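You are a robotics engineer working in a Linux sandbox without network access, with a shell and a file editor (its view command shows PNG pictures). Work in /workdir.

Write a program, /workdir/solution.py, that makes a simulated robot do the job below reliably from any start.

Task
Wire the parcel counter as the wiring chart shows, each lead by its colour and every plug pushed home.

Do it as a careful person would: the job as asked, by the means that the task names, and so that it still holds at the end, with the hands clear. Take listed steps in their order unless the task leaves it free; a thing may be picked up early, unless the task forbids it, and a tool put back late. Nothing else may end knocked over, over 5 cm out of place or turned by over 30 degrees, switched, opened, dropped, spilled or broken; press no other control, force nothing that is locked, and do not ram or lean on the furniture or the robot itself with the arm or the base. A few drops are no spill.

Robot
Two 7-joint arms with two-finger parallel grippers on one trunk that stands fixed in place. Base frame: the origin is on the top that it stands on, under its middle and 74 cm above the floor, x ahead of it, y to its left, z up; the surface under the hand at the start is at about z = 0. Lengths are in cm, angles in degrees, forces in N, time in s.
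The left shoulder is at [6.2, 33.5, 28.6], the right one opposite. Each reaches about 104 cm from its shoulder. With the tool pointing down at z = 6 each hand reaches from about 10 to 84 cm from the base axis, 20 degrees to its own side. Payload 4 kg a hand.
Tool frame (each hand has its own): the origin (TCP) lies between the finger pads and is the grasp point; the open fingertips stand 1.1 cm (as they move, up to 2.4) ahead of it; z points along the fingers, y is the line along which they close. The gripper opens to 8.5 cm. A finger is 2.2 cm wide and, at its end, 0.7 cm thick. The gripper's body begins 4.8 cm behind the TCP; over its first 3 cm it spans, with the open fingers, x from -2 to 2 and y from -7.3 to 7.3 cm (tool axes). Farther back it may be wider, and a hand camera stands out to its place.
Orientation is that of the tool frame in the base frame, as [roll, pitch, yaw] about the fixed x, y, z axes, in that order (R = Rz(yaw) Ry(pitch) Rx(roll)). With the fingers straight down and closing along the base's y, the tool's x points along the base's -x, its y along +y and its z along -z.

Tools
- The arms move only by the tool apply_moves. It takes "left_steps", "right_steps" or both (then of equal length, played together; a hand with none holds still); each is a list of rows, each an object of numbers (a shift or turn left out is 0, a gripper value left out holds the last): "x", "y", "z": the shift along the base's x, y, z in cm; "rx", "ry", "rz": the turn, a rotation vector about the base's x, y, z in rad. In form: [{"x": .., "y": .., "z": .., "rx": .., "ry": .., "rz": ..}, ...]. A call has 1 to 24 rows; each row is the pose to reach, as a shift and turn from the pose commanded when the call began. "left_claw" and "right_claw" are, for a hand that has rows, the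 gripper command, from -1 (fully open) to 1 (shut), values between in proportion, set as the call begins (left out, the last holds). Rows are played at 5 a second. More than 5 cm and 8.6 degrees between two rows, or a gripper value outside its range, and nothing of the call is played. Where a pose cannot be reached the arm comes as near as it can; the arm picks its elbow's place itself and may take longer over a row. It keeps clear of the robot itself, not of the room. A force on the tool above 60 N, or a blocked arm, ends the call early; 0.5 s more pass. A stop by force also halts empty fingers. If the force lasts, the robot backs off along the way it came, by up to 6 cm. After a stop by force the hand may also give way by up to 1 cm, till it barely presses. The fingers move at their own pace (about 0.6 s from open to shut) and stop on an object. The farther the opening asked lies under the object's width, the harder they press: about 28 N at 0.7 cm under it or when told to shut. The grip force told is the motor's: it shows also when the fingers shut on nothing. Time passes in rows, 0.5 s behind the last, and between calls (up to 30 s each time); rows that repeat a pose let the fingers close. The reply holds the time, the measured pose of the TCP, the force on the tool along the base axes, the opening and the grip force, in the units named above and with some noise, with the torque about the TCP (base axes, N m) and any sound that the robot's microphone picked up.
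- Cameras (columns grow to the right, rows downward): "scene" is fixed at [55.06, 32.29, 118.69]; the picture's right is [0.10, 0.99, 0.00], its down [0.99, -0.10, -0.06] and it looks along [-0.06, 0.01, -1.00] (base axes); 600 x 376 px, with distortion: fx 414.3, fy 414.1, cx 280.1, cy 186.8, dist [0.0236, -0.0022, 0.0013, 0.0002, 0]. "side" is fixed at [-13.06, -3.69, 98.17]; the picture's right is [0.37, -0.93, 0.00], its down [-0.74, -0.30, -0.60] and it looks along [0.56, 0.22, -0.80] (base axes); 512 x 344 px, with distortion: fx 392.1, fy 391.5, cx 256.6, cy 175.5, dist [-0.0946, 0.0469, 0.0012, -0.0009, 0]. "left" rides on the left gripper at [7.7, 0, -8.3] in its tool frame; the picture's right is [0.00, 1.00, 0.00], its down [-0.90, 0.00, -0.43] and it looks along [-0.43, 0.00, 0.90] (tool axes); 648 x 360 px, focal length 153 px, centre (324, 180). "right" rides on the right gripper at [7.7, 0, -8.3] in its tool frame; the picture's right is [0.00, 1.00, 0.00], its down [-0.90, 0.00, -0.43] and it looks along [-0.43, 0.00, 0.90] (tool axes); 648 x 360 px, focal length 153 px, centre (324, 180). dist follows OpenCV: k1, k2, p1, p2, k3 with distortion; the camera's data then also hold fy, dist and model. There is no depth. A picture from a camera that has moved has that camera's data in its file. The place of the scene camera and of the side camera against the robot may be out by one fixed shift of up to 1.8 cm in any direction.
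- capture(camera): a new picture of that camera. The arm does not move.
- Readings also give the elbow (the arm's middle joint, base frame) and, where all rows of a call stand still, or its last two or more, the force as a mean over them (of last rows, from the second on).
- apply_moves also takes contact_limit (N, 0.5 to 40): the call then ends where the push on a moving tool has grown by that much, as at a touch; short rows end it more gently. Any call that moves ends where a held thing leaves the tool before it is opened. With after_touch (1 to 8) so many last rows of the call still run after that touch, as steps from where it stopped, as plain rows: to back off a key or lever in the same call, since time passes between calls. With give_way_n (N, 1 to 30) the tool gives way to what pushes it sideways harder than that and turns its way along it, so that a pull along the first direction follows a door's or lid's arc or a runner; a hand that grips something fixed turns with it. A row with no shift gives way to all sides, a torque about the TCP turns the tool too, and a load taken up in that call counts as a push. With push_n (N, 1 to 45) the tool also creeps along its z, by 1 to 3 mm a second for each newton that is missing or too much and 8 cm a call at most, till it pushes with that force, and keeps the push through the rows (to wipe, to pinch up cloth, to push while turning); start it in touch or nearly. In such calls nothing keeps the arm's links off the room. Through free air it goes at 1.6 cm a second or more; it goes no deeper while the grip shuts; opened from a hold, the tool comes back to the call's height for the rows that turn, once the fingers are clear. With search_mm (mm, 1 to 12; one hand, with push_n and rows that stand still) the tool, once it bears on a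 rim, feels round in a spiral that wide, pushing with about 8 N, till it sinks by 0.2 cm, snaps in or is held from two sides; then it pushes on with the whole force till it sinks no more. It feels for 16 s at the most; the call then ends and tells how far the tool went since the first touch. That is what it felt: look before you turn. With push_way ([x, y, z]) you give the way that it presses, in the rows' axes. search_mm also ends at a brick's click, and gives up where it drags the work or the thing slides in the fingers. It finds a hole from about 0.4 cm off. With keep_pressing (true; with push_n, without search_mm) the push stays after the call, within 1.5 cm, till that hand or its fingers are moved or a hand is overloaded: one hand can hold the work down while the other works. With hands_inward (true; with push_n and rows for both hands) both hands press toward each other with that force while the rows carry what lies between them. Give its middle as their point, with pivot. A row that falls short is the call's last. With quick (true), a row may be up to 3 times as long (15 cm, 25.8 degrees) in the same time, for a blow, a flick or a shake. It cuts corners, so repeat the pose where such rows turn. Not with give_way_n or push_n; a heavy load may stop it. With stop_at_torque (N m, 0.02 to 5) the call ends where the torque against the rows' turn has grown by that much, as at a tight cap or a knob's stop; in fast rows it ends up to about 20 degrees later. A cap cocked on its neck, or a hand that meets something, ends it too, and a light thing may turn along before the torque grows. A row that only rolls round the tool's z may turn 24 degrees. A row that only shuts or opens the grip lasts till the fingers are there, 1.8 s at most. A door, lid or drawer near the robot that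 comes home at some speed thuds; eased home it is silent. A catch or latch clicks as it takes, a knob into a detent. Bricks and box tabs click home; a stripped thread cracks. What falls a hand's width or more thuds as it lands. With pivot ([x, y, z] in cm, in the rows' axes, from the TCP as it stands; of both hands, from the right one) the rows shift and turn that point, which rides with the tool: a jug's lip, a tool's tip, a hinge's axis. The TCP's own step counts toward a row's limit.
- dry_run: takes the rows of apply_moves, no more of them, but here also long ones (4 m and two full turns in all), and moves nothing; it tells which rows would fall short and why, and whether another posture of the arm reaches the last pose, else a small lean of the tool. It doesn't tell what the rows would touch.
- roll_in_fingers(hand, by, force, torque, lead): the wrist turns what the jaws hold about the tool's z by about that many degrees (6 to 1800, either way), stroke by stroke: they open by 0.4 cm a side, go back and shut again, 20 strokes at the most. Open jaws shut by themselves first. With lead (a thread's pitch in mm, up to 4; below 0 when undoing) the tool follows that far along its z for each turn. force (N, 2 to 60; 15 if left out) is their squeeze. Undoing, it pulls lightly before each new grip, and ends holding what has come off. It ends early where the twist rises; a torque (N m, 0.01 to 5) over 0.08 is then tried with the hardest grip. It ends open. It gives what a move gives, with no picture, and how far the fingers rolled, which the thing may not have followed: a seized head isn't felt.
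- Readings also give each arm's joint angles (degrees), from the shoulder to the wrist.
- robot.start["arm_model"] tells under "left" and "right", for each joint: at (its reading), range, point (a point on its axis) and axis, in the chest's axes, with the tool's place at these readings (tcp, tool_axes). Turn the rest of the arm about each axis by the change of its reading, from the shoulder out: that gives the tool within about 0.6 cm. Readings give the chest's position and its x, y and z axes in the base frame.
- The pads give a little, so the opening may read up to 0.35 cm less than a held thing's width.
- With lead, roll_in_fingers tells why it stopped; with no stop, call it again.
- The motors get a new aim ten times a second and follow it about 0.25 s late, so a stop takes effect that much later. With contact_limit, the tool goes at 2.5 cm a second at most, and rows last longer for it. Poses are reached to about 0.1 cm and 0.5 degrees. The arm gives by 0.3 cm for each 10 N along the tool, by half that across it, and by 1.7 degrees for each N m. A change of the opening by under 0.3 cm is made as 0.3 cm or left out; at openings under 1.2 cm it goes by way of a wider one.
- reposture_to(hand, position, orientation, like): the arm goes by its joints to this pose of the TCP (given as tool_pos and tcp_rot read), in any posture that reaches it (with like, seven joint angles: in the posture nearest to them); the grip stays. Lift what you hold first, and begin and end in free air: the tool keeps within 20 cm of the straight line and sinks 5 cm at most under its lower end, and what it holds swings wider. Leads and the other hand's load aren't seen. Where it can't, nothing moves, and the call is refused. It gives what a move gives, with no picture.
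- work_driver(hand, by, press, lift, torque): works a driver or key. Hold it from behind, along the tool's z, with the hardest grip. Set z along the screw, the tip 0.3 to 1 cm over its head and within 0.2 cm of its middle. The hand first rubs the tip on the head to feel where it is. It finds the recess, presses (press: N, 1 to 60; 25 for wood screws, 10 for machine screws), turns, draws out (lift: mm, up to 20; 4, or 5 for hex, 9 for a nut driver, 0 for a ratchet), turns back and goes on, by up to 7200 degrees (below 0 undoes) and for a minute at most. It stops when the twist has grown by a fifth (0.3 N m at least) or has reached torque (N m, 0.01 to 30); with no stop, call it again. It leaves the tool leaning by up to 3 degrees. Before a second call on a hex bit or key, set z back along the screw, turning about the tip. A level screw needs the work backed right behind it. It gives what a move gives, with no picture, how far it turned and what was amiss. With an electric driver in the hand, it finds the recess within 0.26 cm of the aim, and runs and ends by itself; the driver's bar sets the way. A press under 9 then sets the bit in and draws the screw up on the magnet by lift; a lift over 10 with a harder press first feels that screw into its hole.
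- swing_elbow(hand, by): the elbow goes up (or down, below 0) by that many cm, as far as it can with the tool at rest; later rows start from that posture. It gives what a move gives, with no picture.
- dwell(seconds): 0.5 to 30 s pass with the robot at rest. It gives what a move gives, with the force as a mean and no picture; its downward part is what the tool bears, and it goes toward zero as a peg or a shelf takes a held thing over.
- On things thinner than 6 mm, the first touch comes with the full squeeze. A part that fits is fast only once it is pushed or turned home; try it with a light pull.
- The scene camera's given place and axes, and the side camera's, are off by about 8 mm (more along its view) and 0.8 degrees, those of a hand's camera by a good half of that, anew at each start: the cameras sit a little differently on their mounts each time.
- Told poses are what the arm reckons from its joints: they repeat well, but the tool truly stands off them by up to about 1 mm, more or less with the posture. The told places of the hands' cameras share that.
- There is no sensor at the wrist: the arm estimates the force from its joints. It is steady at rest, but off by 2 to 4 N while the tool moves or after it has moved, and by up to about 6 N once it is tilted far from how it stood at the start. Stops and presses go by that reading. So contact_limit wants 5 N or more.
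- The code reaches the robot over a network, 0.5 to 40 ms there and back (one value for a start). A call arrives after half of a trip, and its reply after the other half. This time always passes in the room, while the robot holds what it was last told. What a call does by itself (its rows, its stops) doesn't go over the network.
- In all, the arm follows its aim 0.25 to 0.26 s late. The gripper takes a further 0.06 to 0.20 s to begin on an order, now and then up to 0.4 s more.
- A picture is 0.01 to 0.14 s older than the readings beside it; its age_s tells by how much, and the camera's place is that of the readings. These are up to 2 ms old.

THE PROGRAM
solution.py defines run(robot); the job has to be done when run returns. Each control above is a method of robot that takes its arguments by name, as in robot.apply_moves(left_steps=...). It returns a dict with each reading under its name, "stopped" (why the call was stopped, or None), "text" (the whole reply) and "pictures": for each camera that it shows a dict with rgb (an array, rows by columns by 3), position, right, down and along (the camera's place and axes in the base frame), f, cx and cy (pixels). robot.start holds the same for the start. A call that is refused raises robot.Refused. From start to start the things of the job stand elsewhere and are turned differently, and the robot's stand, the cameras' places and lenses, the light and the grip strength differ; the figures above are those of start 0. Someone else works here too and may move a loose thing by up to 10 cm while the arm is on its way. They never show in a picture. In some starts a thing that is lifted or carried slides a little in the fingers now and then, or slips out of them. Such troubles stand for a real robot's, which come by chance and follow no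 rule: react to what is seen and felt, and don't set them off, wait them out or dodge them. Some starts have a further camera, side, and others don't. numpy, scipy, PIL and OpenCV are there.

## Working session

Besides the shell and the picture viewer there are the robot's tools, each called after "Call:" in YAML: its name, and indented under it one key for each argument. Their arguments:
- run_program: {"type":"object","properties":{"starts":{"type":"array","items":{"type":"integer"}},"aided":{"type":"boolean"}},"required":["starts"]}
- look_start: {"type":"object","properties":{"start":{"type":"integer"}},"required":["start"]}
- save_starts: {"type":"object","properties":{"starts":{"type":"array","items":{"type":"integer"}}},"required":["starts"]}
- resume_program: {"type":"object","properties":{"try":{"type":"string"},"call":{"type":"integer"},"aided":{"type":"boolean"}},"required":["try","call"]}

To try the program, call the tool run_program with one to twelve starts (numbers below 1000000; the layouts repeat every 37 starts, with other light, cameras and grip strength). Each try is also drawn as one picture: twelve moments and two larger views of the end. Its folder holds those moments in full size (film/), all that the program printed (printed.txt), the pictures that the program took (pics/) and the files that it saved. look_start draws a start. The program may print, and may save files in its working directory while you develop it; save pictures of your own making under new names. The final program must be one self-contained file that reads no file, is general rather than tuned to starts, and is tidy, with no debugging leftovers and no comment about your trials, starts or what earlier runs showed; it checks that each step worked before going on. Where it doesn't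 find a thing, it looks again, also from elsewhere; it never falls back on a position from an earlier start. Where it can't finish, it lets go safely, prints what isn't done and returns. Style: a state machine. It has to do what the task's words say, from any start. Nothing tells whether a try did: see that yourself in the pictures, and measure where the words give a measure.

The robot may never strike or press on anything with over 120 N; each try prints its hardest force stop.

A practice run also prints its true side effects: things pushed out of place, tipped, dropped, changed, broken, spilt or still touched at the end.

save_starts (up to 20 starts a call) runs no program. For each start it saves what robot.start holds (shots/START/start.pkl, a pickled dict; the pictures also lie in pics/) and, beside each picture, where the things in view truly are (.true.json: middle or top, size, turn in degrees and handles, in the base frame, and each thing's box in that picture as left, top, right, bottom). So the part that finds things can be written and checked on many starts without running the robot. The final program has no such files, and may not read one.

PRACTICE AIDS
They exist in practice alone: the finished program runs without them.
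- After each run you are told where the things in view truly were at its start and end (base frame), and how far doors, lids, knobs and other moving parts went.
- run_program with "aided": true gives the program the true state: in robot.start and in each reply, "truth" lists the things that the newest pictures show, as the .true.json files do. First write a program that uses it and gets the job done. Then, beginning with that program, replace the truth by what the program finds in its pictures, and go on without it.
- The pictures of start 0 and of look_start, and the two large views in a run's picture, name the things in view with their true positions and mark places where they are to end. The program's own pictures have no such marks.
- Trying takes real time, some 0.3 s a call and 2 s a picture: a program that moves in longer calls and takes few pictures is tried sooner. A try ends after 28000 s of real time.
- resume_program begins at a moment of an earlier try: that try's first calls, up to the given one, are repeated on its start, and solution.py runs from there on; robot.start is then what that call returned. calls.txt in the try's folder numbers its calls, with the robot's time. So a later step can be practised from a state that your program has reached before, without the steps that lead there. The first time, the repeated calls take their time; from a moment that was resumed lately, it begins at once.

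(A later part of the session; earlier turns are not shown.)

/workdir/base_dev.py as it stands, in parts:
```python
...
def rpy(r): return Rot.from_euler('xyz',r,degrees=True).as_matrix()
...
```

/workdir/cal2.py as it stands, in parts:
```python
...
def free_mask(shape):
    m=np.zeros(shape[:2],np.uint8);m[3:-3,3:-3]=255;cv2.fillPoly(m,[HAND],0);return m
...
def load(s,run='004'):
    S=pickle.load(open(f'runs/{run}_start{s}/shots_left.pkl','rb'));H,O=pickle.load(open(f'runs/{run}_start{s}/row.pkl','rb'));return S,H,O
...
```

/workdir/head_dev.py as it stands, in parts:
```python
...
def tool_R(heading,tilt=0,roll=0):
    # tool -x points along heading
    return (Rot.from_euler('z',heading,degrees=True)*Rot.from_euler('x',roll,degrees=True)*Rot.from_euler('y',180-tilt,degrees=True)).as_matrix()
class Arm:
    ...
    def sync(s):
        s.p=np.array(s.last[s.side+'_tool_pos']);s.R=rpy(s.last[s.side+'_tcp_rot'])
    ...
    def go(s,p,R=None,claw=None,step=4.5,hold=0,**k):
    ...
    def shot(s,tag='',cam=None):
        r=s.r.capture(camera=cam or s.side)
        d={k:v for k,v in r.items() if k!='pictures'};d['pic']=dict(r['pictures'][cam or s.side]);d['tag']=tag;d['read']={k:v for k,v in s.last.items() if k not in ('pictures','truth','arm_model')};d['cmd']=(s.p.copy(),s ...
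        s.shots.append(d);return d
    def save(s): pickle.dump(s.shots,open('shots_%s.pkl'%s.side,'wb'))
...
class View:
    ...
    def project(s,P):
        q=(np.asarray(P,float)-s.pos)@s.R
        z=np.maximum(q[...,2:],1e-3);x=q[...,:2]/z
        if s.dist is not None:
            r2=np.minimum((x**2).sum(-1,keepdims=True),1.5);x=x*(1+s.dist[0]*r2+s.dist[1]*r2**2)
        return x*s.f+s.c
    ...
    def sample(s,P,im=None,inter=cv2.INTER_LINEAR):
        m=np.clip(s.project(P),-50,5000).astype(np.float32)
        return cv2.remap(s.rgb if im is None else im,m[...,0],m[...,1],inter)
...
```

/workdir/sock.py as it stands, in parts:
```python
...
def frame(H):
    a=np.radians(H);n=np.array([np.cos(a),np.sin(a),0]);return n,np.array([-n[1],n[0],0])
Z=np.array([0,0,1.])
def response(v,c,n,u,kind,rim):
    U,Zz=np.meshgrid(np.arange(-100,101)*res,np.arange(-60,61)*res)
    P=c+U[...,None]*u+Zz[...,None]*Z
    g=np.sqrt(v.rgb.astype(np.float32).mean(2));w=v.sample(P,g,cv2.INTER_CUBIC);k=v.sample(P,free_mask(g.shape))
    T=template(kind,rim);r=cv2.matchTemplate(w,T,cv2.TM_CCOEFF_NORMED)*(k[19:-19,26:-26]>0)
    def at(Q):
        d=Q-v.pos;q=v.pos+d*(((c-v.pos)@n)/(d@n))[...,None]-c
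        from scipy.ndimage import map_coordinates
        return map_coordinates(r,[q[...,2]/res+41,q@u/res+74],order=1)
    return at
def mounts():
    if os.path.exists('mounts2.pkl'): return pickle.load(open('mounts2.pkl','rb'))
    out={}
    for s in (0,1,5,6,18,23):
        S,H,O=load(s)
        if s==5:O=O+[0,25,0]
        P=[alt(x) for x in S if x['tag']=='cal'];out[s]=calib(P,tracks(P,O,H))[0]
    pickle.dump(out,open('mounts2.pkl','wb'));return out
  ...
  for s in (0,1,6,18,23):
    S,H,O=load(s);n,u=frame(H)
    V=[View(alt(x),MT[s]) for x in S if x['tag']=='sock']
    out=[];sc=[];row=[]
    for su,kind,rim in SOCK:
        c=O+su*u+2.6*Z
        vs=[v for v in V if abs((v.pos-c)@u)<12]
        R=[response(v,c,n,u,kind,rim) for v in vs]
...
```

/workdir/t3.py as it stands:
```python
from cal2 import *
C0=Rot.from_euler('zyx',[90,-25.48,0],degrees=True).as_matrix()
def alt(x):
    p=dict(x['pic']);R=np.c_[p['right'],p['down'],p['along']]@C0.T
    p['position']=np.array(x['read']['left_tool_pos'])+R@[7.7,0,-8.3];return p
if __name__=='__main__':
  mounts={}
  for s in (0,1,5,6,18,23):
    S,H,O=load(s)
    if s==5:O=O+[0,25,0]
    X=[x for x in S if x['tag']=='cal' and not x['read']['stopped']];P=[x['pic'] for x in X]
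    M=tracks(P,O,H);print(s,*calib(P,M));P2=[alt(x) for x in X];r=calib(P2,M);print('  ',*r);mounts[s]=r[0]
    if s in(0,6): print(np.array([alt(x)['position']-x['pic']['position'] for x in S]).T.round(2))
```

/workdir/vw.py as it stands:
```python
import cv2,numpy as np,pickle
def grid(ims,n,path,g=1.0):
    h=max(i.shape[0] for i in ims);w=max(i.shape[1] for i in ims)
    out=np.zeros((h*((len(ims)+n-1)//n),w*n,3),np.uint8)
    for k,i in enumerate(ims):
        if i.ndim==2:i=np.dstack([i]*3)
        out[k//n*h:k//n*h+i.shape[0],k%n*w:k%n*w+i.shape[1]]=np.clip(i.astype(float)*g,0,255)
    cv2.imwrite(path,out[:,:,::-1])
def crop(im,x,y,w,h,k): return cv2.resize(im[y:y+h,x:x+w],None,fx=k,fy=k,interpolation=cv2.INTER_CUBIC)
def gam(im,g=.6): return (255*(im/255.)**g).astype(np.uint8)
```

View /workdir/v/a.png

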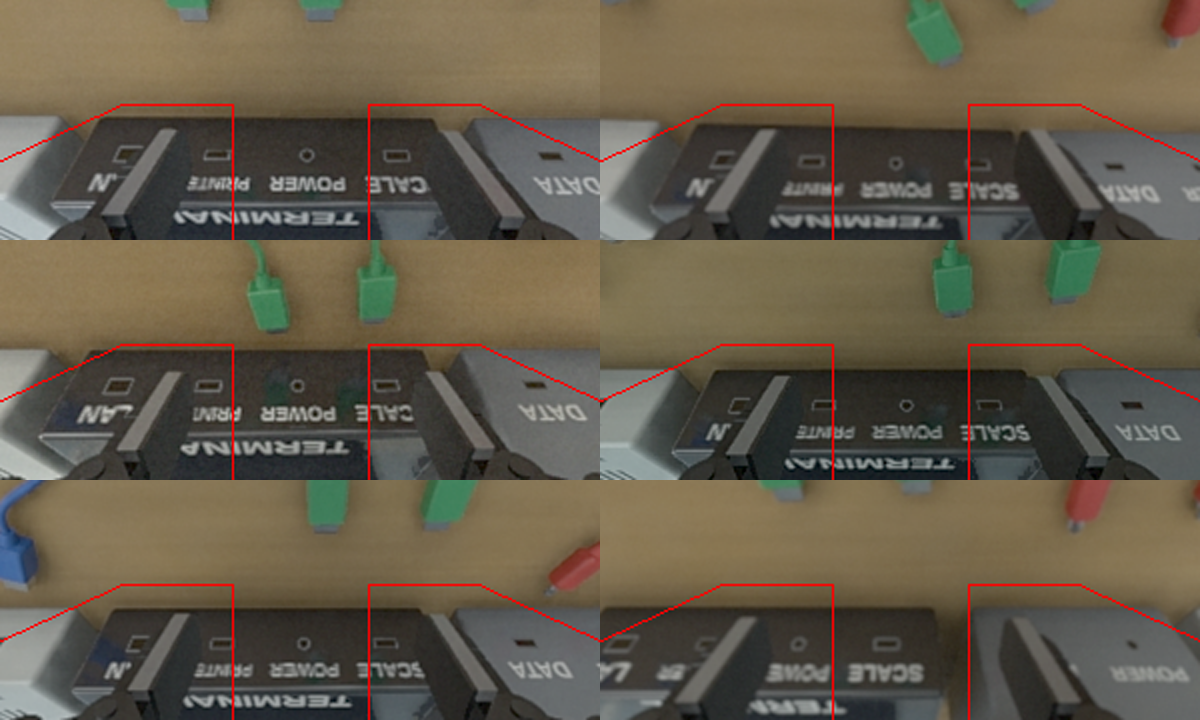

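```bash
cd /workdir; python3 - <<'E'
s=open('sock.py').read()
s=s.replace("k=v.sample(P,free_mask(g.shape))","k=v.sample(P,hand_mask(v))")
s=s.replace("def response(","""def hand_mask(v):
    p=v.pic;R=np.c_[p['right'],p['down'],p['along']]@C0.T;t=p['position']-R@[7.7,0,-8.3]
    m=np.full(v.rgb.shape[:2],255,np.uint8)
    for sg in (1,-1):
        Q=np.array([[x,sg*y,z] for x in (-1.3,1.3) for y,z in ((4.1,1.3),(5.3,1.3),(4.1,-3),(6.5,-3))])
        cv2.fillConvexPoly(m,cv2.convexHull(v.project(t+Q@R.T).round().astype(np.int32)),0)
    return m
def response(""")
s=s.replace("[View(alt(x),MT[s]) for x in S if x['tag']=='sock']","[View(alt(x),MT[s]) for x in S if x['tag']=='sock']").replace("abs((v.pos-c)@u)<12","abs((v.pos-c)@u)<18").replace("[0]>.3]","[0]>.5]")
open('sock.py','w').write(s)
E
python3 sock.py
```

```text
0 [54.906 24.513  2.995] -44.75251595036904
[ 30.95  22.27  16.69   7.8    2.61  -2.6   -7.81 -17.35 -23.69 -34.09]
[ 0.05  0.01  0.   -0.04 -0.01  0.01  0.04  0.06  0.    0.  ]
[3.   3.01 3.   3.04 3.   2.94 3.   2.97 2.99 3.01]
[0.65 0.59 0.71 0.4  0.57 0.44 0.4  0.69 0.61 0.6 ]Traceback (most recent call last):
  File "/workdir/sock.py", line 53, in <module>
    px=[];vs,R=zip(*[(v,r) for v,r in zip(vs,R) if r(q[None])[0]>.5])
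          ^^^^
ValueError: not enough values to unpack (expected 2, got 0)
```

View /workdir/v/a.png

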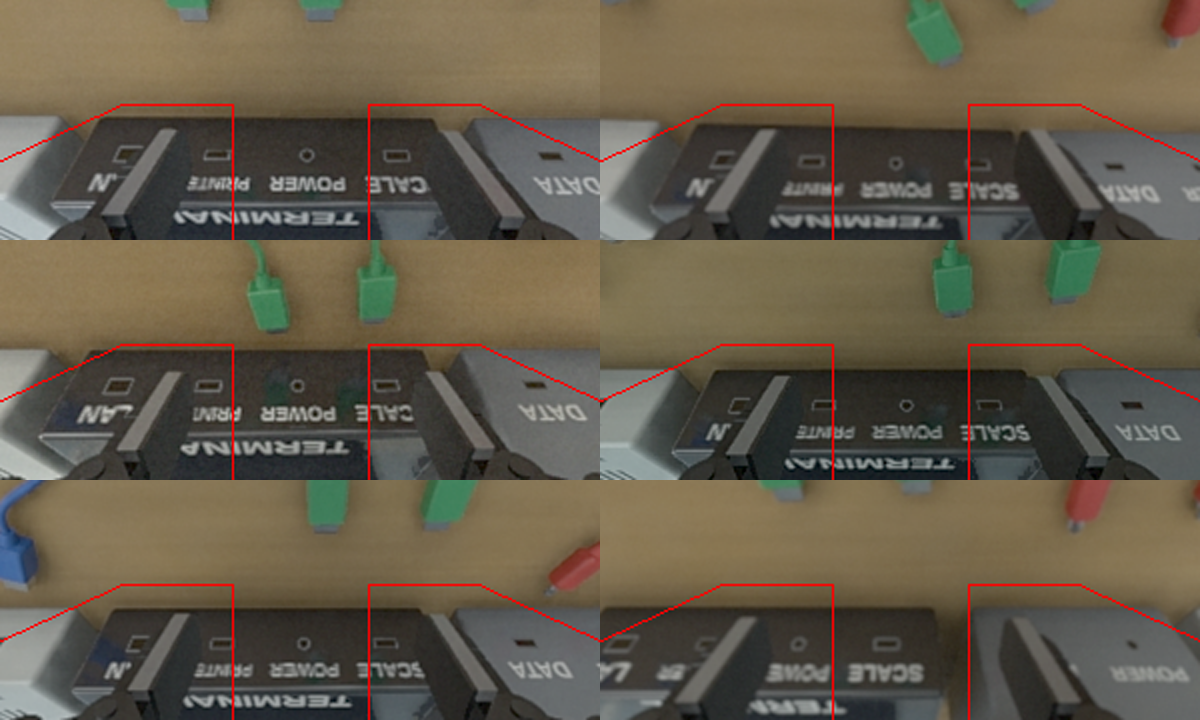

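```bash
cd /workdir; rm v/a.png; sed -i 's/su\*u+2.6\*Z/su*u+2.9*Z/; s/^SOCK=.*/SOCK=[(30.95,"usb",0),(22.3,"round",0),(16.7,"usb",0),(7.8,"usb",1),(2.6,"round",1),(-2.6,"usb",1),(-7.8,"lan",1),(-17.35,"lan",0),(-23.7,"lan",0),(-34.1,"lan",0)]/; s/S,H,O=load(s);n,u=frame(H)/S,H,O=load(s);n,u=frame(-45)/' sock.py; python3 sock.py
```

```text
0 [54.906 24.513  2.995] -44.75210079567103
[ 30.95  22.27  16.69   7.8    2.61  -2.6   -7.81 -17.35 -23.69 -34.09]
[ 0.05  0.01  0.   -0.04 -0.01  0.01  0.04  0.06  0.    0.  ]
[3.   3.01 3.   3.04 3.   2.94 3.   2.97 2.99 3.01]
[0.65 0.6  0.72 0.42 0.58 0.44 0.4  0.69 0.61 0.6 ]Traceback (most recent call last):
  File "/workdir/sock.py", line 53, in <module>
    px=[];vs,R=zip(*[(v,r) for v,r in zip(vs,R) if r(q[None])[0]>.5])
          ^^^^
ValueError: not enough values to unpack (expected 2, got 0)
```

```bash
cd /workdir; sed -i 's/^        px=\[\];vs,R=zip/        if t.max()<.4:print(s,su,q-c,np.round([r(q[None])[0] for r in R],2))\n        px=[];vs,R=zip/; s/\[0\]>.5\]/[0]>min(.5,t.max())]/' sock.py; python3 sock.py
```

```text
0 [54.907 24.512  2.998] -44.75187005686247
[ 30.95  22.27  16.69   7.8    2.61  -2.6   -7.81 -17.35 -23.69 -34.09]
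[ 0.04  0.01 -0.   -0.04 -0.01  0.02  0.03  0.05  0.   -0.  ]
[3.   3.01 3.   3.04 3.   2.96 3.   2.97 2.99 3.01]
[0.65 0.6  0.72 0.42 0.58 0.44 0.4  0.69 0.61 0.6 ]
1 7.8 [ 0.919 -1.202  0.15 ] [0.49 0.   0.59 0.52 0.   0.59]
1 -2.6 [ 0.99  -1.273  0.1  ] [0.   0.52 0.45 0.42 0.53]
1 -7.8 [ 0.99  -1.131  0.15 ] [0.36 0.   0.47 0.39 0.   0.39]
1 [58.227 27.967  3.021] -44.636628592881124
[ 31.13  22.26  16.77   7.78   2.61  -2.62  -7.77 -17.27 -23.66 -34.01]
[-0.37 -0.09 -0.04  0.02  0.04  0.01 -0.07 -0.09 -0.14 -0.26]
[3.25 3.11 3.11 3.03 3.03 3.   3.03 3.01 3.03 3.03]
[0.43 0.56 0.67 0.37 0.52 0.38 0.27 0.66 0.46 0.72]
6 [54.781 24.344  3.05 ] -45.06817307530984
[ 31.02  22.3   16.72   7.81   2.61  -2.61  -7.8  -17.34 -23.7  -34.05]
[ 0.06  0.06  0.03 -0.01 -0.04  0.01  0.03  0.07  0.01  0.06]
[3.03 3.01 3.03 3.07 3.07 3.04 3.03 3.01 3.04 3.02]
[0.66 0.61 0.69 0.54 0.75 0.75 0.65 0.71 0.72 0.94]
18 7.8 [ 0.919 -1.131  0.15 ] [0.4  0.   0.42 0.45 0.   0.41]
18 -2.6 [ 1.025 -1.167  0.1  ] [0.   0.46 0.54 0.46 0.  ]
18 -7.8 [ 1.096 -0.955  0.1  ] [0.36 0.   0.37 0.39 0.34 0.37]
18 [44.156 13.781  3.009] -47.79571527596717
[ 30.95  22.27  16.69   7.72   2.63  -2.61  -7.74 -17.29 -22.25 -32.93]
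[-1.52 -1.08 -0.85 -0.38 -0.19  0.21  0.36  0.89 -2.64 -1.52]
[2.96 2.94 2.98 3.   3.02 3.01 3.01 2.97 2.58 2.8 ]
[0.63 0.59 0.7  0.28 0.49 0.29 0.3  0.72 0.48 0.52]
23 7.8 [ 0.919 -0.99   0.15 ] [0.54 0.   0.48 0.41 0.   0.46]
23 -2.6 [ 0.919 -0.99   0.15 ] [0.   0.58 0.46 0.39 0.41]
23 -7.8 [ 0.955 -1.096  0.05 ] [0.42 0.   0.46 0.34 0.   0.47]
23 [61.813 31.496  2.983] -44.969197970871654
[ 31.02  22.29  16.75   7.79   2.62  -2.59  -7.83 -17.28 -23.68 -33.97]
[-0.01 -0.03  0.04 -0.03 -0.   -0.01  0.04 -0.01  0.01 -0.02]
[2.95 2.95 2.95 3.01 2.99 2.98 2.94 2.97 2.98 2.99]
[0.63 0.56 0.7  0.32 0.52 0.37 0.28 0.68 0.57 0.57]
```

View /workdir/v/a.png

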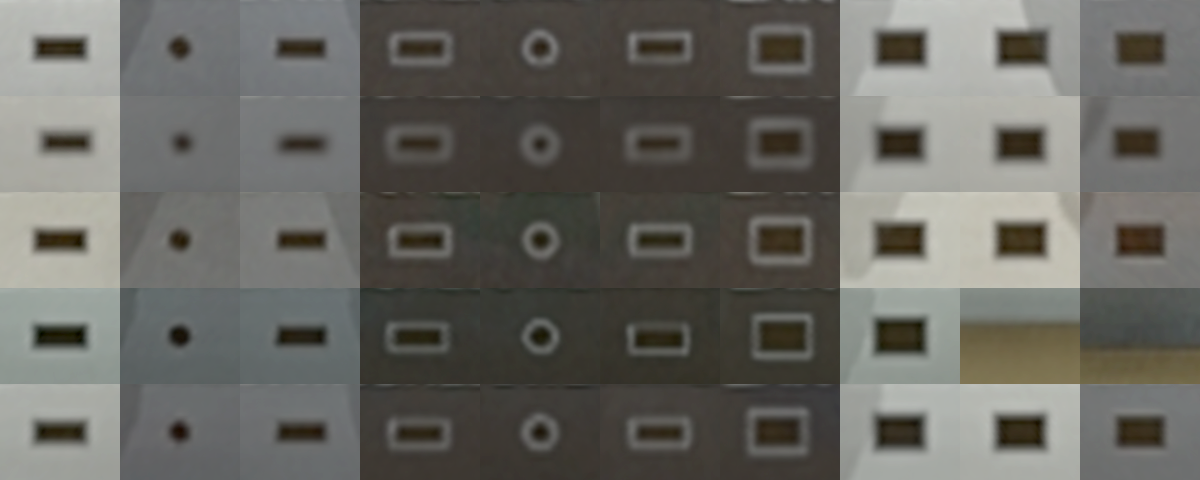

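```bash
cd /workdir; cat > t4.py <<'E'
from sock import *
MT=mounts();ims=[]
for s in (0,6,18):
    S,H,O=load(s)
    seen=[t for t in S[0]['truth'] if 'plug' in t['name']][::-1]
    X=[x for x in S if x['tag']=='plug']
    for k in (1,2,4,6,8):
        t=seen[k];v=View(alt(X[k]),MT[s]);n,u=frame(t['yaw']+90)
        A,B=np.meshgrid(np.arange(2.5,-2.5,-.02),np.arange(3.5,-3.5,-.02))
        im=gam(v.sample(np.r_[t['centre'][:2],t['size'][1]*(.5 if k==6 else 1)]+A[...,None]*u+B[...,None]*n,inter=cv2.INTER_CUBIC),.7).copy()
        for j in range(0,350,25):cv2.line(im,(0,j),(20 if j%50 else 8,j),(255,255,255))
        for j in range(0,250,25):cv2.line(im,(j,0),(j,20 if j%50 else 8),(255,255,255))
        ims.append(im)
grid(ims,5,'v/b.png',1.1)
E
python3 t4.py
```

```text
(no output)
```

View /workdir/v/b.png

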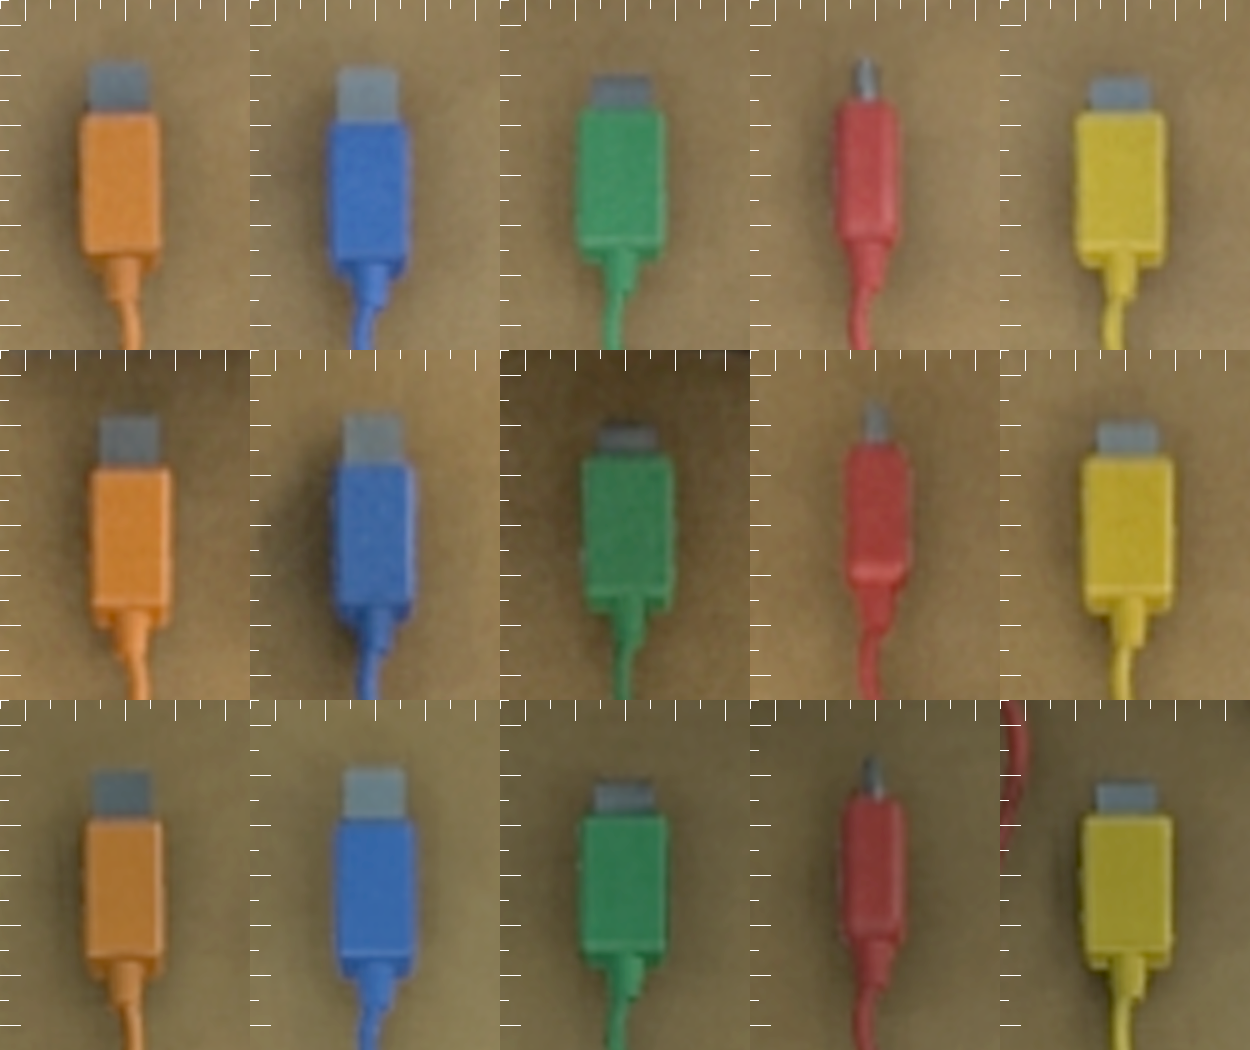

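```bash
cd /workdir; cat head_dev.py > solution.py; cat > exp1.py <<'E'
SU=[31.0,22.3,16.7,7.8,2.6,-2.6,-7.8,-17.3,-23.7,-34.05]
NOSE=dict(yellow=.9,green=.9,red=1.,blue=1.3,orange=1.3);HH=dict(yellow=.6,green=.6,red=.65,blue=.7,orange=.7)
def brief(r): return ' '.join(str(r['left_'+k]) for k in('contact_force','finger_gap','finger_force'))+' '+' | '.join(l for l in r['text'].split('\n') if not l.startswith(('left_','right_','chest','t:','left joints')))
def run(robot):
    a=Arm(robot,'left');Z=np.array([0,0,1.])
    def fr(H): n=np.array([np.cos(np.radians(H)),np.sin(np.radians(H)),0]);return n,np.array([-n[1],n[0],0])
    H=-44.75;n,u=fr(H);O=np.array([54.907,24.512,3.0])
    a.go([40,12,10],tool_R(H),claw=.6);a.go([37,15,3.2])
    r=a.go([37,15,1.8],step=.1,contact_limit=6);print('touch',r['left_tool_pos'],brief(r));a.go([37,15,9])
    done=[]
    for col,k in [('orange',9),('orange',8),('blue',7),('blue',6),('green',5),('green',2),('red',4),('red',1),('yellow',3),('yellow',0)]:
        T=a.shot('scene','scene')['truth']
        c=[t for t in T if t['name']==col+' plug' and t['centre'][2]<2.5]
        t=min(c,key=lambda t:np.array(t['centre'])@u);print(col,k,t['centre'],t['yaw'],t['tilt'],t['foot_top_z'])
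        h=t['yaw']+90;d,_=fr(h);tilt=10
        sh=np.array(t['centre'])+d*(t['size'][2]/2-NOSE[col]);sh[2]=HH[col]
        R=tool_R(h,tilt);tip=sh-d*1.55;tip[2]=.15+1.1*np.sin(np.radians(tilt));p=tip-R[:,2]*2.41
        a.go(p+Z*6,R,claw=.2,hold=1);a.shot('hover')
        r=a.go(p,step=1.5,hold=1);r=a.go(p,claw=1,hold=3);print(' grip',brief(r));a.shot('grip')
        loc=R.T@(sh-p)
        a.go(p+Z*3.5,step=1)
        R=tool_R(H,tilt);home=O+u*SU[k]-R@loc
        a.go(home-n*(NOSE[col]+2.5)+Z,R,step=2)
        r=a.go(home-n*(NOSE[col]+1.2),R,step=1,hold=2);a.shot('pre');print(' pre',brief(r))
        r=a.go(home-n*(NOSE[col]+.2),R,step=1,hold=2)
        rel=lambda r:np.array([(np.array(r['left_tool_pos'])-home)@w for w in (n,u,Z)]).round(2)
        r=a.go(home+n*.1,step=.1,contact_limit=6);print(' in',rel(r),brief(r));a.shot('in')
        r=a.go(a.p,hold=4,push_n=24,push_way=list(n),**({'search_mm':4} if k%2 else {}));print(' push',rel(r),r['t'],brief(r));a.sync();a.shot('push')
        r=a.go(a.p,hold=2);print(' rest',rel(r),brief(r))
        r=a.go(a.p,hold=2,claw=.2);print(' open',rel(r),brief(r));a.shot('open');a.sync()
        a.go(a.p+Z*7,step=2);s=a.shot('after')
        print('  ',[(np.array([(np.array(t['centre'])-O)@w for w in (n,u,Z)]).round(2),t['yaw'],t['tilt'],t['foot_top_z']) for t in s['truth'] if t['name']==col+' plug'])
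        a.save()
    a.go(O-n*10+Z*25,tool_R(H),claw=-1);a.shot('end');a.save()
E
cat exp1.py >> solution.py
```

```text
(no output)
```

Call:
run_program:
  starts: [0]
  aided: true

```text
start 0: the program ran to its end; ended at 212 s after 206 calls; force stops 0; side effects: none; picture: runs/005_start0/film.png
truly, at the start (base frame, cm): yellow lead middle [58.1, 58.8, 0.4]; yellow plug middle [68.2, 54.6, 0.6], turned -125.0 degrees; yellow plug middle [64.7, 50.2, 0.6], turned -128.0 degrees; red lead middle [51.8, 51.6, 0.3]; red plug middle [60.2, 44.7, 0.7], turned -146.0 degrees; red plug middle [55.6, 41.4, 0.7], turned -145.0 degrees; green lead middle [40.8, 39.3, 0.4]; green plug middle [49.9, 33.6, 0.6], turned -134.0 degrees; green plug middle [46.0, 29.7, 0.6], turned -135.0 degrees; blue lead middle [34.2, 36.6, 0.3]; blue plug middle [40.0, 27.2, 0.7], turned -162.0 degrees; blue plug middle [34.7, 25.7, 0.7], turned -163.0 degrees; orange lead middle [19.0, 18.0, 0.3]; orange plug middle [24.3, 8.4, 0.7], turned -166.0 degrees; orange plug middle [18.9, 7.0, 0.7], turned -165.0 degrees
truly, at the end (base frame, cm): yellow lead middle [60.8, 45.7, 1.5]; yellow plug middle [75.8, 47.3, 3.0], turned -135.0 degrees; yellow plug middle [59.4, 30.9, 3.1], turned -136.0 degrees; red lead middle [53.6, 41.0, 0.8]; red plug middle [68.0, 41.6, 0.7], turned -107.0 degrees; red plug middle [55.4, 27.7, 2.9], turned -139.0 degrees; green lead middle [50.1, 36.5, 1.4]; green plug middle [50.0, 33.6, 0.6], turned -133.0 degrees; green plug middle [65.7, 37.2, 3.0], turned -135.0 degrees; blue lead middle [41.7, 26.1, 1.6]; blue plug middle [48.5, 19.7, 3.0], turned -135.0 degrees; blue plug middle [41.4, 13.4, 3.0], turned -136.0 degrees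; orange lead middle [26.0, 12.2, 1.4]; orange plug middle [37.2, 8.5, 3.0], turned -135.0 degrees; orange plug middle [29.9, 1.2, 3.1], turned -135.0 degrees
t
STOP stopped in row 5 (left hand): it sank and bears again, or is held from two sides; the commanded pose is now the measured one
 push [ 0.71 -0.09  0.05] 165.2 [-2.1, 1.6, -0.7] 1.3 27.8 the left tool went since the first touch: [0.09, -0.64, 0.13] | stopped in row 5 (left hand): it sank and bears again, or is held from two sides; the commanded pose is now the measured one
 rest [ 0.7  -0.1   0.04] [-0.9, 1.1, -0.3] 1.3 28.4 
 open [ 0.71 -0.09  0.04] [-0.9, 0.7, -0.2] 3.38 0.0 
   [(array([-2.73, 21.35, -2.3 ]), -107.0, 90, [0.0, 1.3]), (array([-1.89,  2.61, -0.1 ]), -139.0, 92, [2.2, 3.7])]
yellow 3 [64.6, 50.1, 0.6] -125.0 90 [0.0, 1.2]
 grip [-0.6, 0.5, 0.1] 1.8 27.7 
 pre [-0.2, -1.1, 0.0] 1.8 27.7 
STOP stopped in row 7 (left hand): the force on the tool changed by as much as was asked; the commanded pose now lies on the row's line, as far along as the tool got
 in [-0.71 -0.01  0.02] [-1.4, -0.2, 0.2] 1.8 28.6 stopped in row 7 (left hand): the force on the tool changed by as much as was asked; the commanded pose now lies on the row's line, as far along as the tool got
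STOP stopped in row 5 (left hand): it sank and bears again, or is held from two sides; the commanded pose is now the measured one
 push [ 0.28 -0.04  0.13] 185.7 [-1.9, 1.5, -0.4] 1.8 28.3 the left tool went since the first touch: [0.63, -0.72, 0.13] | heard: snap | stopped in row 5 (left hand): it sank and bears again, or is held from two sides; the commanded pose is now the measured one
 rest [ 0.28 -0.04  0.13] [-1.5, 1.3, -0.5] 1.8 27.4 
 open [ 0.28 -0.04  0.13] [-0.6, -0.4, -0.7] 3.38 0.1 
   [(array([-11.32,  30.16,  -2.4 ]), -73.0, 90, [0.0, 1.2]), (array([-1.31,  7.7 ,  0.1 ]), -135.0, 87, [2.4, 3.8])]
yellow 0 [68.1, 53.9, 0.6] -73.0 90 [0.0, 1.2]
 grip [0.8, -0.1, 1.5] 1.8 27.5 
 pre [-0.7, 0.4, -0.7] 1.8 27.3 
STOP stopped in row 8 (left hand): the force on the tool changed by as much as was asked; the commanded pose now lies on the row's line, as far along as the tool got
 in [-0.79  0.01  0.03] [-0.6, -0.7, 0.0] 1.8 28.0 stopped in row 8 (left hand): the force on the tool changed by as much as was asked; the commanded pose now lies on the row's line, as far along as the tool got
 push [-0.69  0.01  0.08] 205.2 [-26.8, 7.6, 6.5] 1.8 27.8 
 rest [ 0.11 -0.05  0.05] [-12.4, 5.7, 4.5] 1.8 28.0 heard: snap
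 open [ 0.1  -0.06  0.06] [0.1, -0.8, 0.3] 3.38 0.0 
   [(array([-1.21, 30.89,  0.  ]), -135.0, 90, [2.4, 3.6]), (array([-1.31,  7.7 ,  0.1 ]), -136.0, 88, [2.4, 3.8])]
```

```bash
cd /workdir; grep -v "^STOP" runs/005_start0/printed.txt | sed 's/; the commanded.*//; s/stopped in row . (left hand)://; s/array//g; s/the force on the tool changed by as much as was asked/lim/; s/the left tool went since the first touch/went/' | grep -vE "^ (grip|pre|open)" | head -42
```

```text
touch [37.0, 15.03, 2.4] [-0.4, 0.5, -0.6] 1.69 0.1 stopped in row 13 (left hand): lim
orange 9 [18.9, 7.0, 0.7] -165.0 90 [0.0, 1.4]
 in [-0.93 -0.05 -0.04] [-1.3, 0.3, 1.4] 1.58 27.9 stopped in row 10 (left hand): lim
 push [ 0.08 -0.07  0.06] 26.2 [-0.9, 1.2, -1.1] 1.58 27.5 went: [0.71, -0.72, 0.09] | heard: snap |  it sank and bears again, or is held from two sides
 rest [ 0.08 -0.07  0.06] [-0.6, 1.5, -1.0] 1.58 28.0 
   [(([-10.32, -32.92,  -2.3 ]), -166.0, 90, [0.0, 1.4]), (([ -1.35, -34.16,   0.1 ]), -135.0, 88, [2.3, 3.9])]
orange 8 [24.4, 8.4, 0.7] -166.0 90 [0.0, 1.4]
 in [-0.64 -0.08 -0.02] [0.0, 0.5, 0.0] 1.58 27.9 stopped in row 13 (left hand): lim
 push [ 0.04 -0.1  -0.01] 45.0 [-17.7, 13.8, 6.4] 1.58 27.9 heard: snap
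 rest [ 0.04 -0.1  -0.02] [-17.5, 13.9, 6.1] 1.58 28.0 
   [(([ -1.3 , -23.84,   0.  ]), -135.0, 90, [2.3, 3.7]), (([ -1.35, -34.16,   0.1 ]), -135.0, 88, [2.3, 3.8])]
blue 7 [34.7, 25.7, 0.7] -163.0 90 [0.0, 1.4]
 in [-0.32  0.07  0.01] [-1.3, 0.3, -0.5] 1.58 27.7  lim
 push [ 0.5  -0.07  0.1 ] 65.8 [-2.3, -0.9, -1.3] 1.58 27.3 went: [0.5, -0.67, 0.09] |  it sank and bears again, or is held from two sides
 rest [ 0.5  -0.07  0.1 ] [-1.9, -1.4, -1.2] 1.58 27.7 
   [(([-10.5 ,  -7.75,  -2.3 ]), -148.0, 90, [0.0, 1.4]), (([ -1.77, -17.4 ,   0.1 ]), -136.0, 89, [2.3, 3.8])]
blue 6 [42.0, 26.4, 0.7] -148.0 90 [0.0, 1.4]
 in [-1.04 -0.1  -0.05] [-1.4, 0.1, -1.4] 1.58 27.5  lim
 push [ 0.04 -0.09 -0.  ] 83.3 [-16.3, 12.4, 3.6] 1.58 27.1 heard: snap
 rest [ 0.04 -0.09 -0.  ] [-15.9, 12.1, 3.4] 1.58 28.3 
   [(([-1.16, -7.93,  0.  ]), -135.0, 90, [2.3, 3.7]), (([ -1.77, -17.4 ,   0.1 ]), -136.0, 89, [2.3, 3.8])]
green 5 [47.8, 27.8, 0.6] -118.0 90 [0.0, 1.2]
 in [ 0.    0.04 -0.02] [0.1, -0.5, -0.1] 1.8 27.6  lim
 push [ 0.79 -0.19  0.31] 105.5 [-1.7, 1.0, 0.5] 1.8 27.7 went: [0.33, -0.81, 0.31] |  it sank and bears again, or is held from two sides
 rest [ 0.77 -0.18  0.32] [-1.9, 1.2, 1.2] 1.8 27.5 
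   [(([-9.95,  2.93, -2.4 ]), -134.0, 90, [0.0, 1.2]), (([-4.18, -2.75, -2.4 ]), -130.0, 90, [0.0, 1.2])]
green 2 [50.0, 25.5, 0.6] -130.0 90 [0.0, 1.2]
 in [-0.83 -0.03 -0.04] [-1.3, 0.6, -0.2] 1.8 28.1  lim
 push [ 0.04 -0.05 -0.03] 123.2 [-19.7, 8.0, 6.0] 1.8 28.0 heard: snap
 rest [ 0.04 -0.05 -0.02] [-19.5, 9.0, 6.0] 1.8 28.2 
   [(([-9.95,  2.93, -2.4 ]), -133.0, 90, [0.0, 1.2]), (([-1.27, 16.61,  0.  ]), -135.0, 90, [2.4, 3.6])]
red 4 [55.6, 41.4, 0.7] -145.0 90 [0.0, 1.3]
 in [ 0.05 -0.09  0.01] [-2.1, -1.0, 0.3] 1.3 28.3  lim
 push [ 0.51 -0.1   0.05] 141.6 [-23.4, 11.6, 6.8] 1.3 27.8 
 rest [ 0.51 -0.1   0.05] [-23.4, 11.8, 6.9] 1.3 28.1 
   [(([-9.82, 17.85, -2.3 ]), -96.0, 90, [0.0, 1.3]), (([-1.89,  2.61, -0.1 ]), -139.0, 92, [2.2, 3.7])]
red 1 [60.5, 44.1, 0.7] -96.0 90 [0.0, 1.3]
 in [ 0.23  0.17 -0.08] [-1.5, 0.7, -0.1] 1.3 28.3  lim
 push [ 0.71 -0.09  0.05] 165.2 [-2.1, 1.6, -0.7] 1.3 27.8 went: [0.09, -0.64, 0.13] |  it sank and bears again, or is held from two sides
 rest [ 0.7  -0.1   0.04] [-0.9, 1.1, -0.3] 1.3 28.4 
   [(([-2.73, 21.35, -2.3 ]), -107.0, 90, [0.0, 1.3]), (([-1.89,  2.61, -0.1 ]), -139.0, 92, [2.2, 3.7])]
yellow 3 [64.6, 50.1, 0.6] -125.0 90 [0.0, 1.2]
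```

View /workdir/runs/005_start0/film.png

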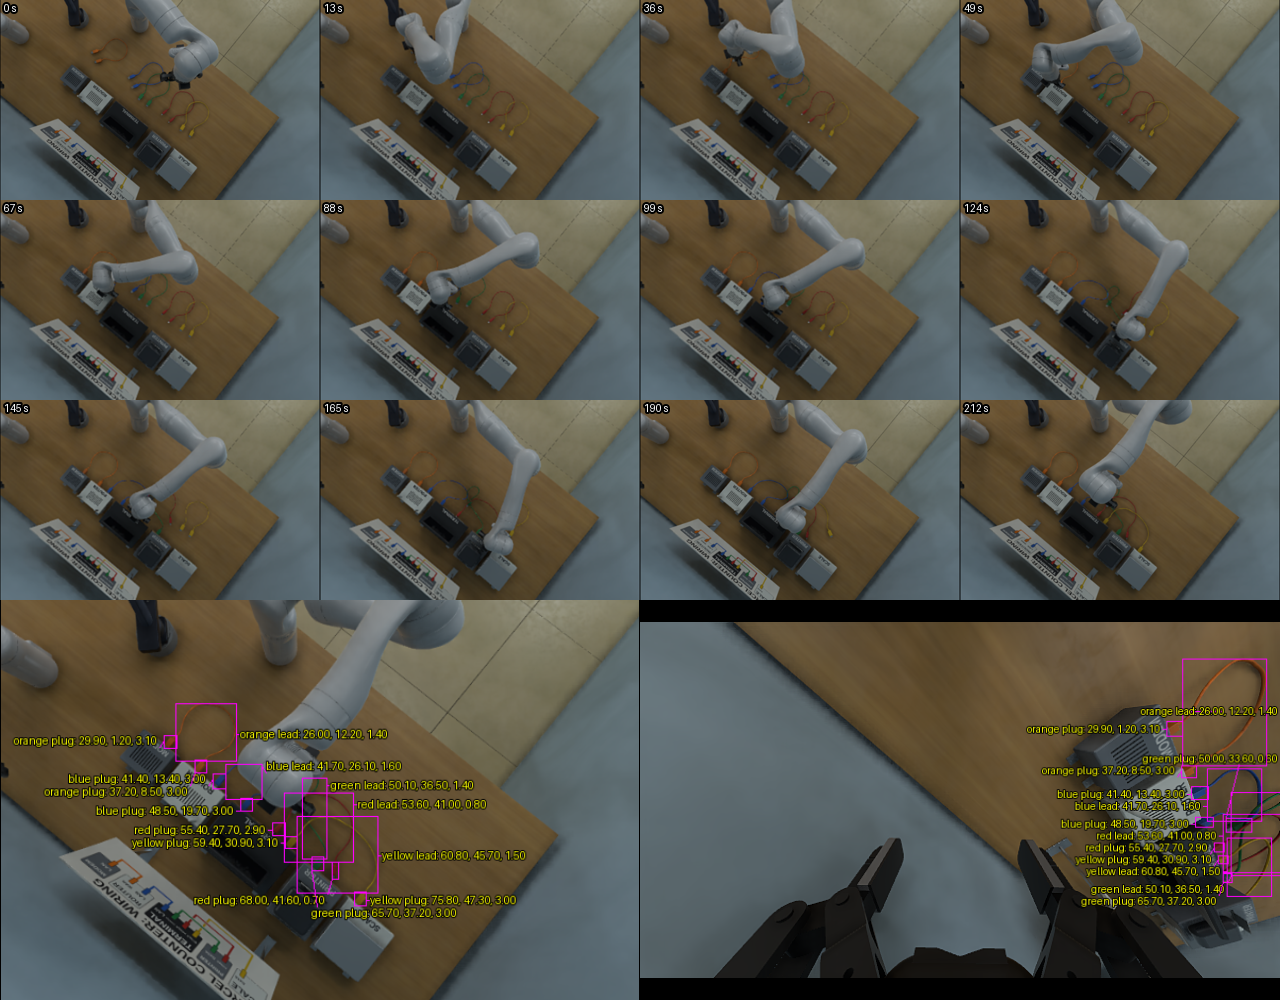

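```bash
cd /workdir; rm v/a.png; python3 -c "
from vw import *
S=pickle.load(open('runs/005_start0/shots_left.pkl','rb'))
ims=[]
for tag in ('grip','pre','push'):
    X=[s for s in S if s['tag']==tag]
    ims+=[gam(crop(X[k]['pic']['rgb'],297,170,60,90,4))[::-1,::-1] for k in (1,2,4,5,6,7)]
grid(ims,6,'v/a.png',1.1)
from base_dev import rpy
for s in S:
    if s['tag'] in('grip','pre','in','push'):
        r=s['read'];p=np.array(r['left_tool_pos']);R=rpy(r['left_tcp_rot'])
        t=min([t for t in s['truth'] if 'plug' in t['name']],key=lambda t:np.linalg.norm(t['centre']-p-2*R[:,2]))
        print(s['tag'],t['name'][0],(R.T@(t['centre']-p)).round(1),t['yaw'],t['tilt'],round(t['foot_top_z'][1]-t['foot_top_z'][0],1),end='\n' if s['tag']=='push' else ' | ')
"
```

```text
grip o [-0.4 -0.   2.1] -165.0 90 1.4 | pre o [-0.4 -0.1  2.1] -135.0 90 1.5 | in o [-0.4 -0.1  2.1] -135.0 90 1.4 | push o [-0.3 -0.   2. ] -135.0 87 1.6
grip o [-0.4  0.   2.1] -167.0 90 1.4 | pre o [-0.4 -0.   2.1] -136.0 90 1.4 | in o [-0.4 -0.   2.1] -136.0 89 1.4 | push o [-0.3 -0.   2.1] -135.0 89 1.5
grip b [ 0.6 -0.   2. ] -163.0 90 1.5 | pre b [ 0.6 -0.   1.9] -134.0 90 1.4 | in b [ 0.6 -0.   1.9] -134.0 89 1.5 | push b [0.6 0.  2. ] -135.0 87 1.7
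grip b [-0.4  0.   2.1] -148.0 91 1.5 | pre b [-0.5  0.   2.1] -135.0 91 1.5 | in b [-0.5 -0.   2.1] -135.0 91 1.5 | push b [-0.5 -0.   2.1] -135.0 90 1.4
grip g [ 0.7 -0.   2. ] -118.0 90 1.2 | pre g [ 0.7 -0.1  2. ] -135.0 90 1.2 | in g [0.7 0.  2. ] -135.0 89 1.3 | push g [ 0.7 -0.   2. ] -135.0 79 2.0
grip g [-0.3 -0.   2.2] -131.0 90 1.2 | pre g [-0.3  0.   2.2] -135.0 90 1.2 | in g [-0.3 -0.1  2.2] -135.0 90 1.2 | push g [-0.3 -0.   2.2] -135.0 89 1.2
grip r [ 0.6 -0.   1.9] -145.0 89 1.4 | pre r [ 0.7 -0.   1.9] -135.0 89 1.4 | in r [ 0.7 -0.   2. ] -135.0 89 1.3 | push r [ 0.6 -0.   1.9] -135.0 88 1.5
grip r [ 0.8 -0.1  1.8] -97.0 90 1.3 | pre r [ 0.8 -0.   1.8] -135.0 91 1.3 | in r [0.8 0.  1.8] -135.0 90 1.3 | push r [ 0.8 -0.   1.8] -135.0 84 1.7
grip y [-0.2 -0.   2.2] -126.0 90 1.2 | pre y [-0.2  0.   2.2] -135.0 90 1.2 | in y [-0.2 -0.1  2.2] -135.0 90 1.2 | push y [-0.1 -0.1  2.2] -135.0 87 1.4
grip y [-0.2 -0.1  2.2] -74.0 90 1.2 | pre y [-0.3 -0.1  2.2] -135.0 90 1.3 | in y [-0.3 -0.1  2.2] -135.0 90 1.2 | push y [-0.3 -0.1  2.3] -135.0 89 1.3
```

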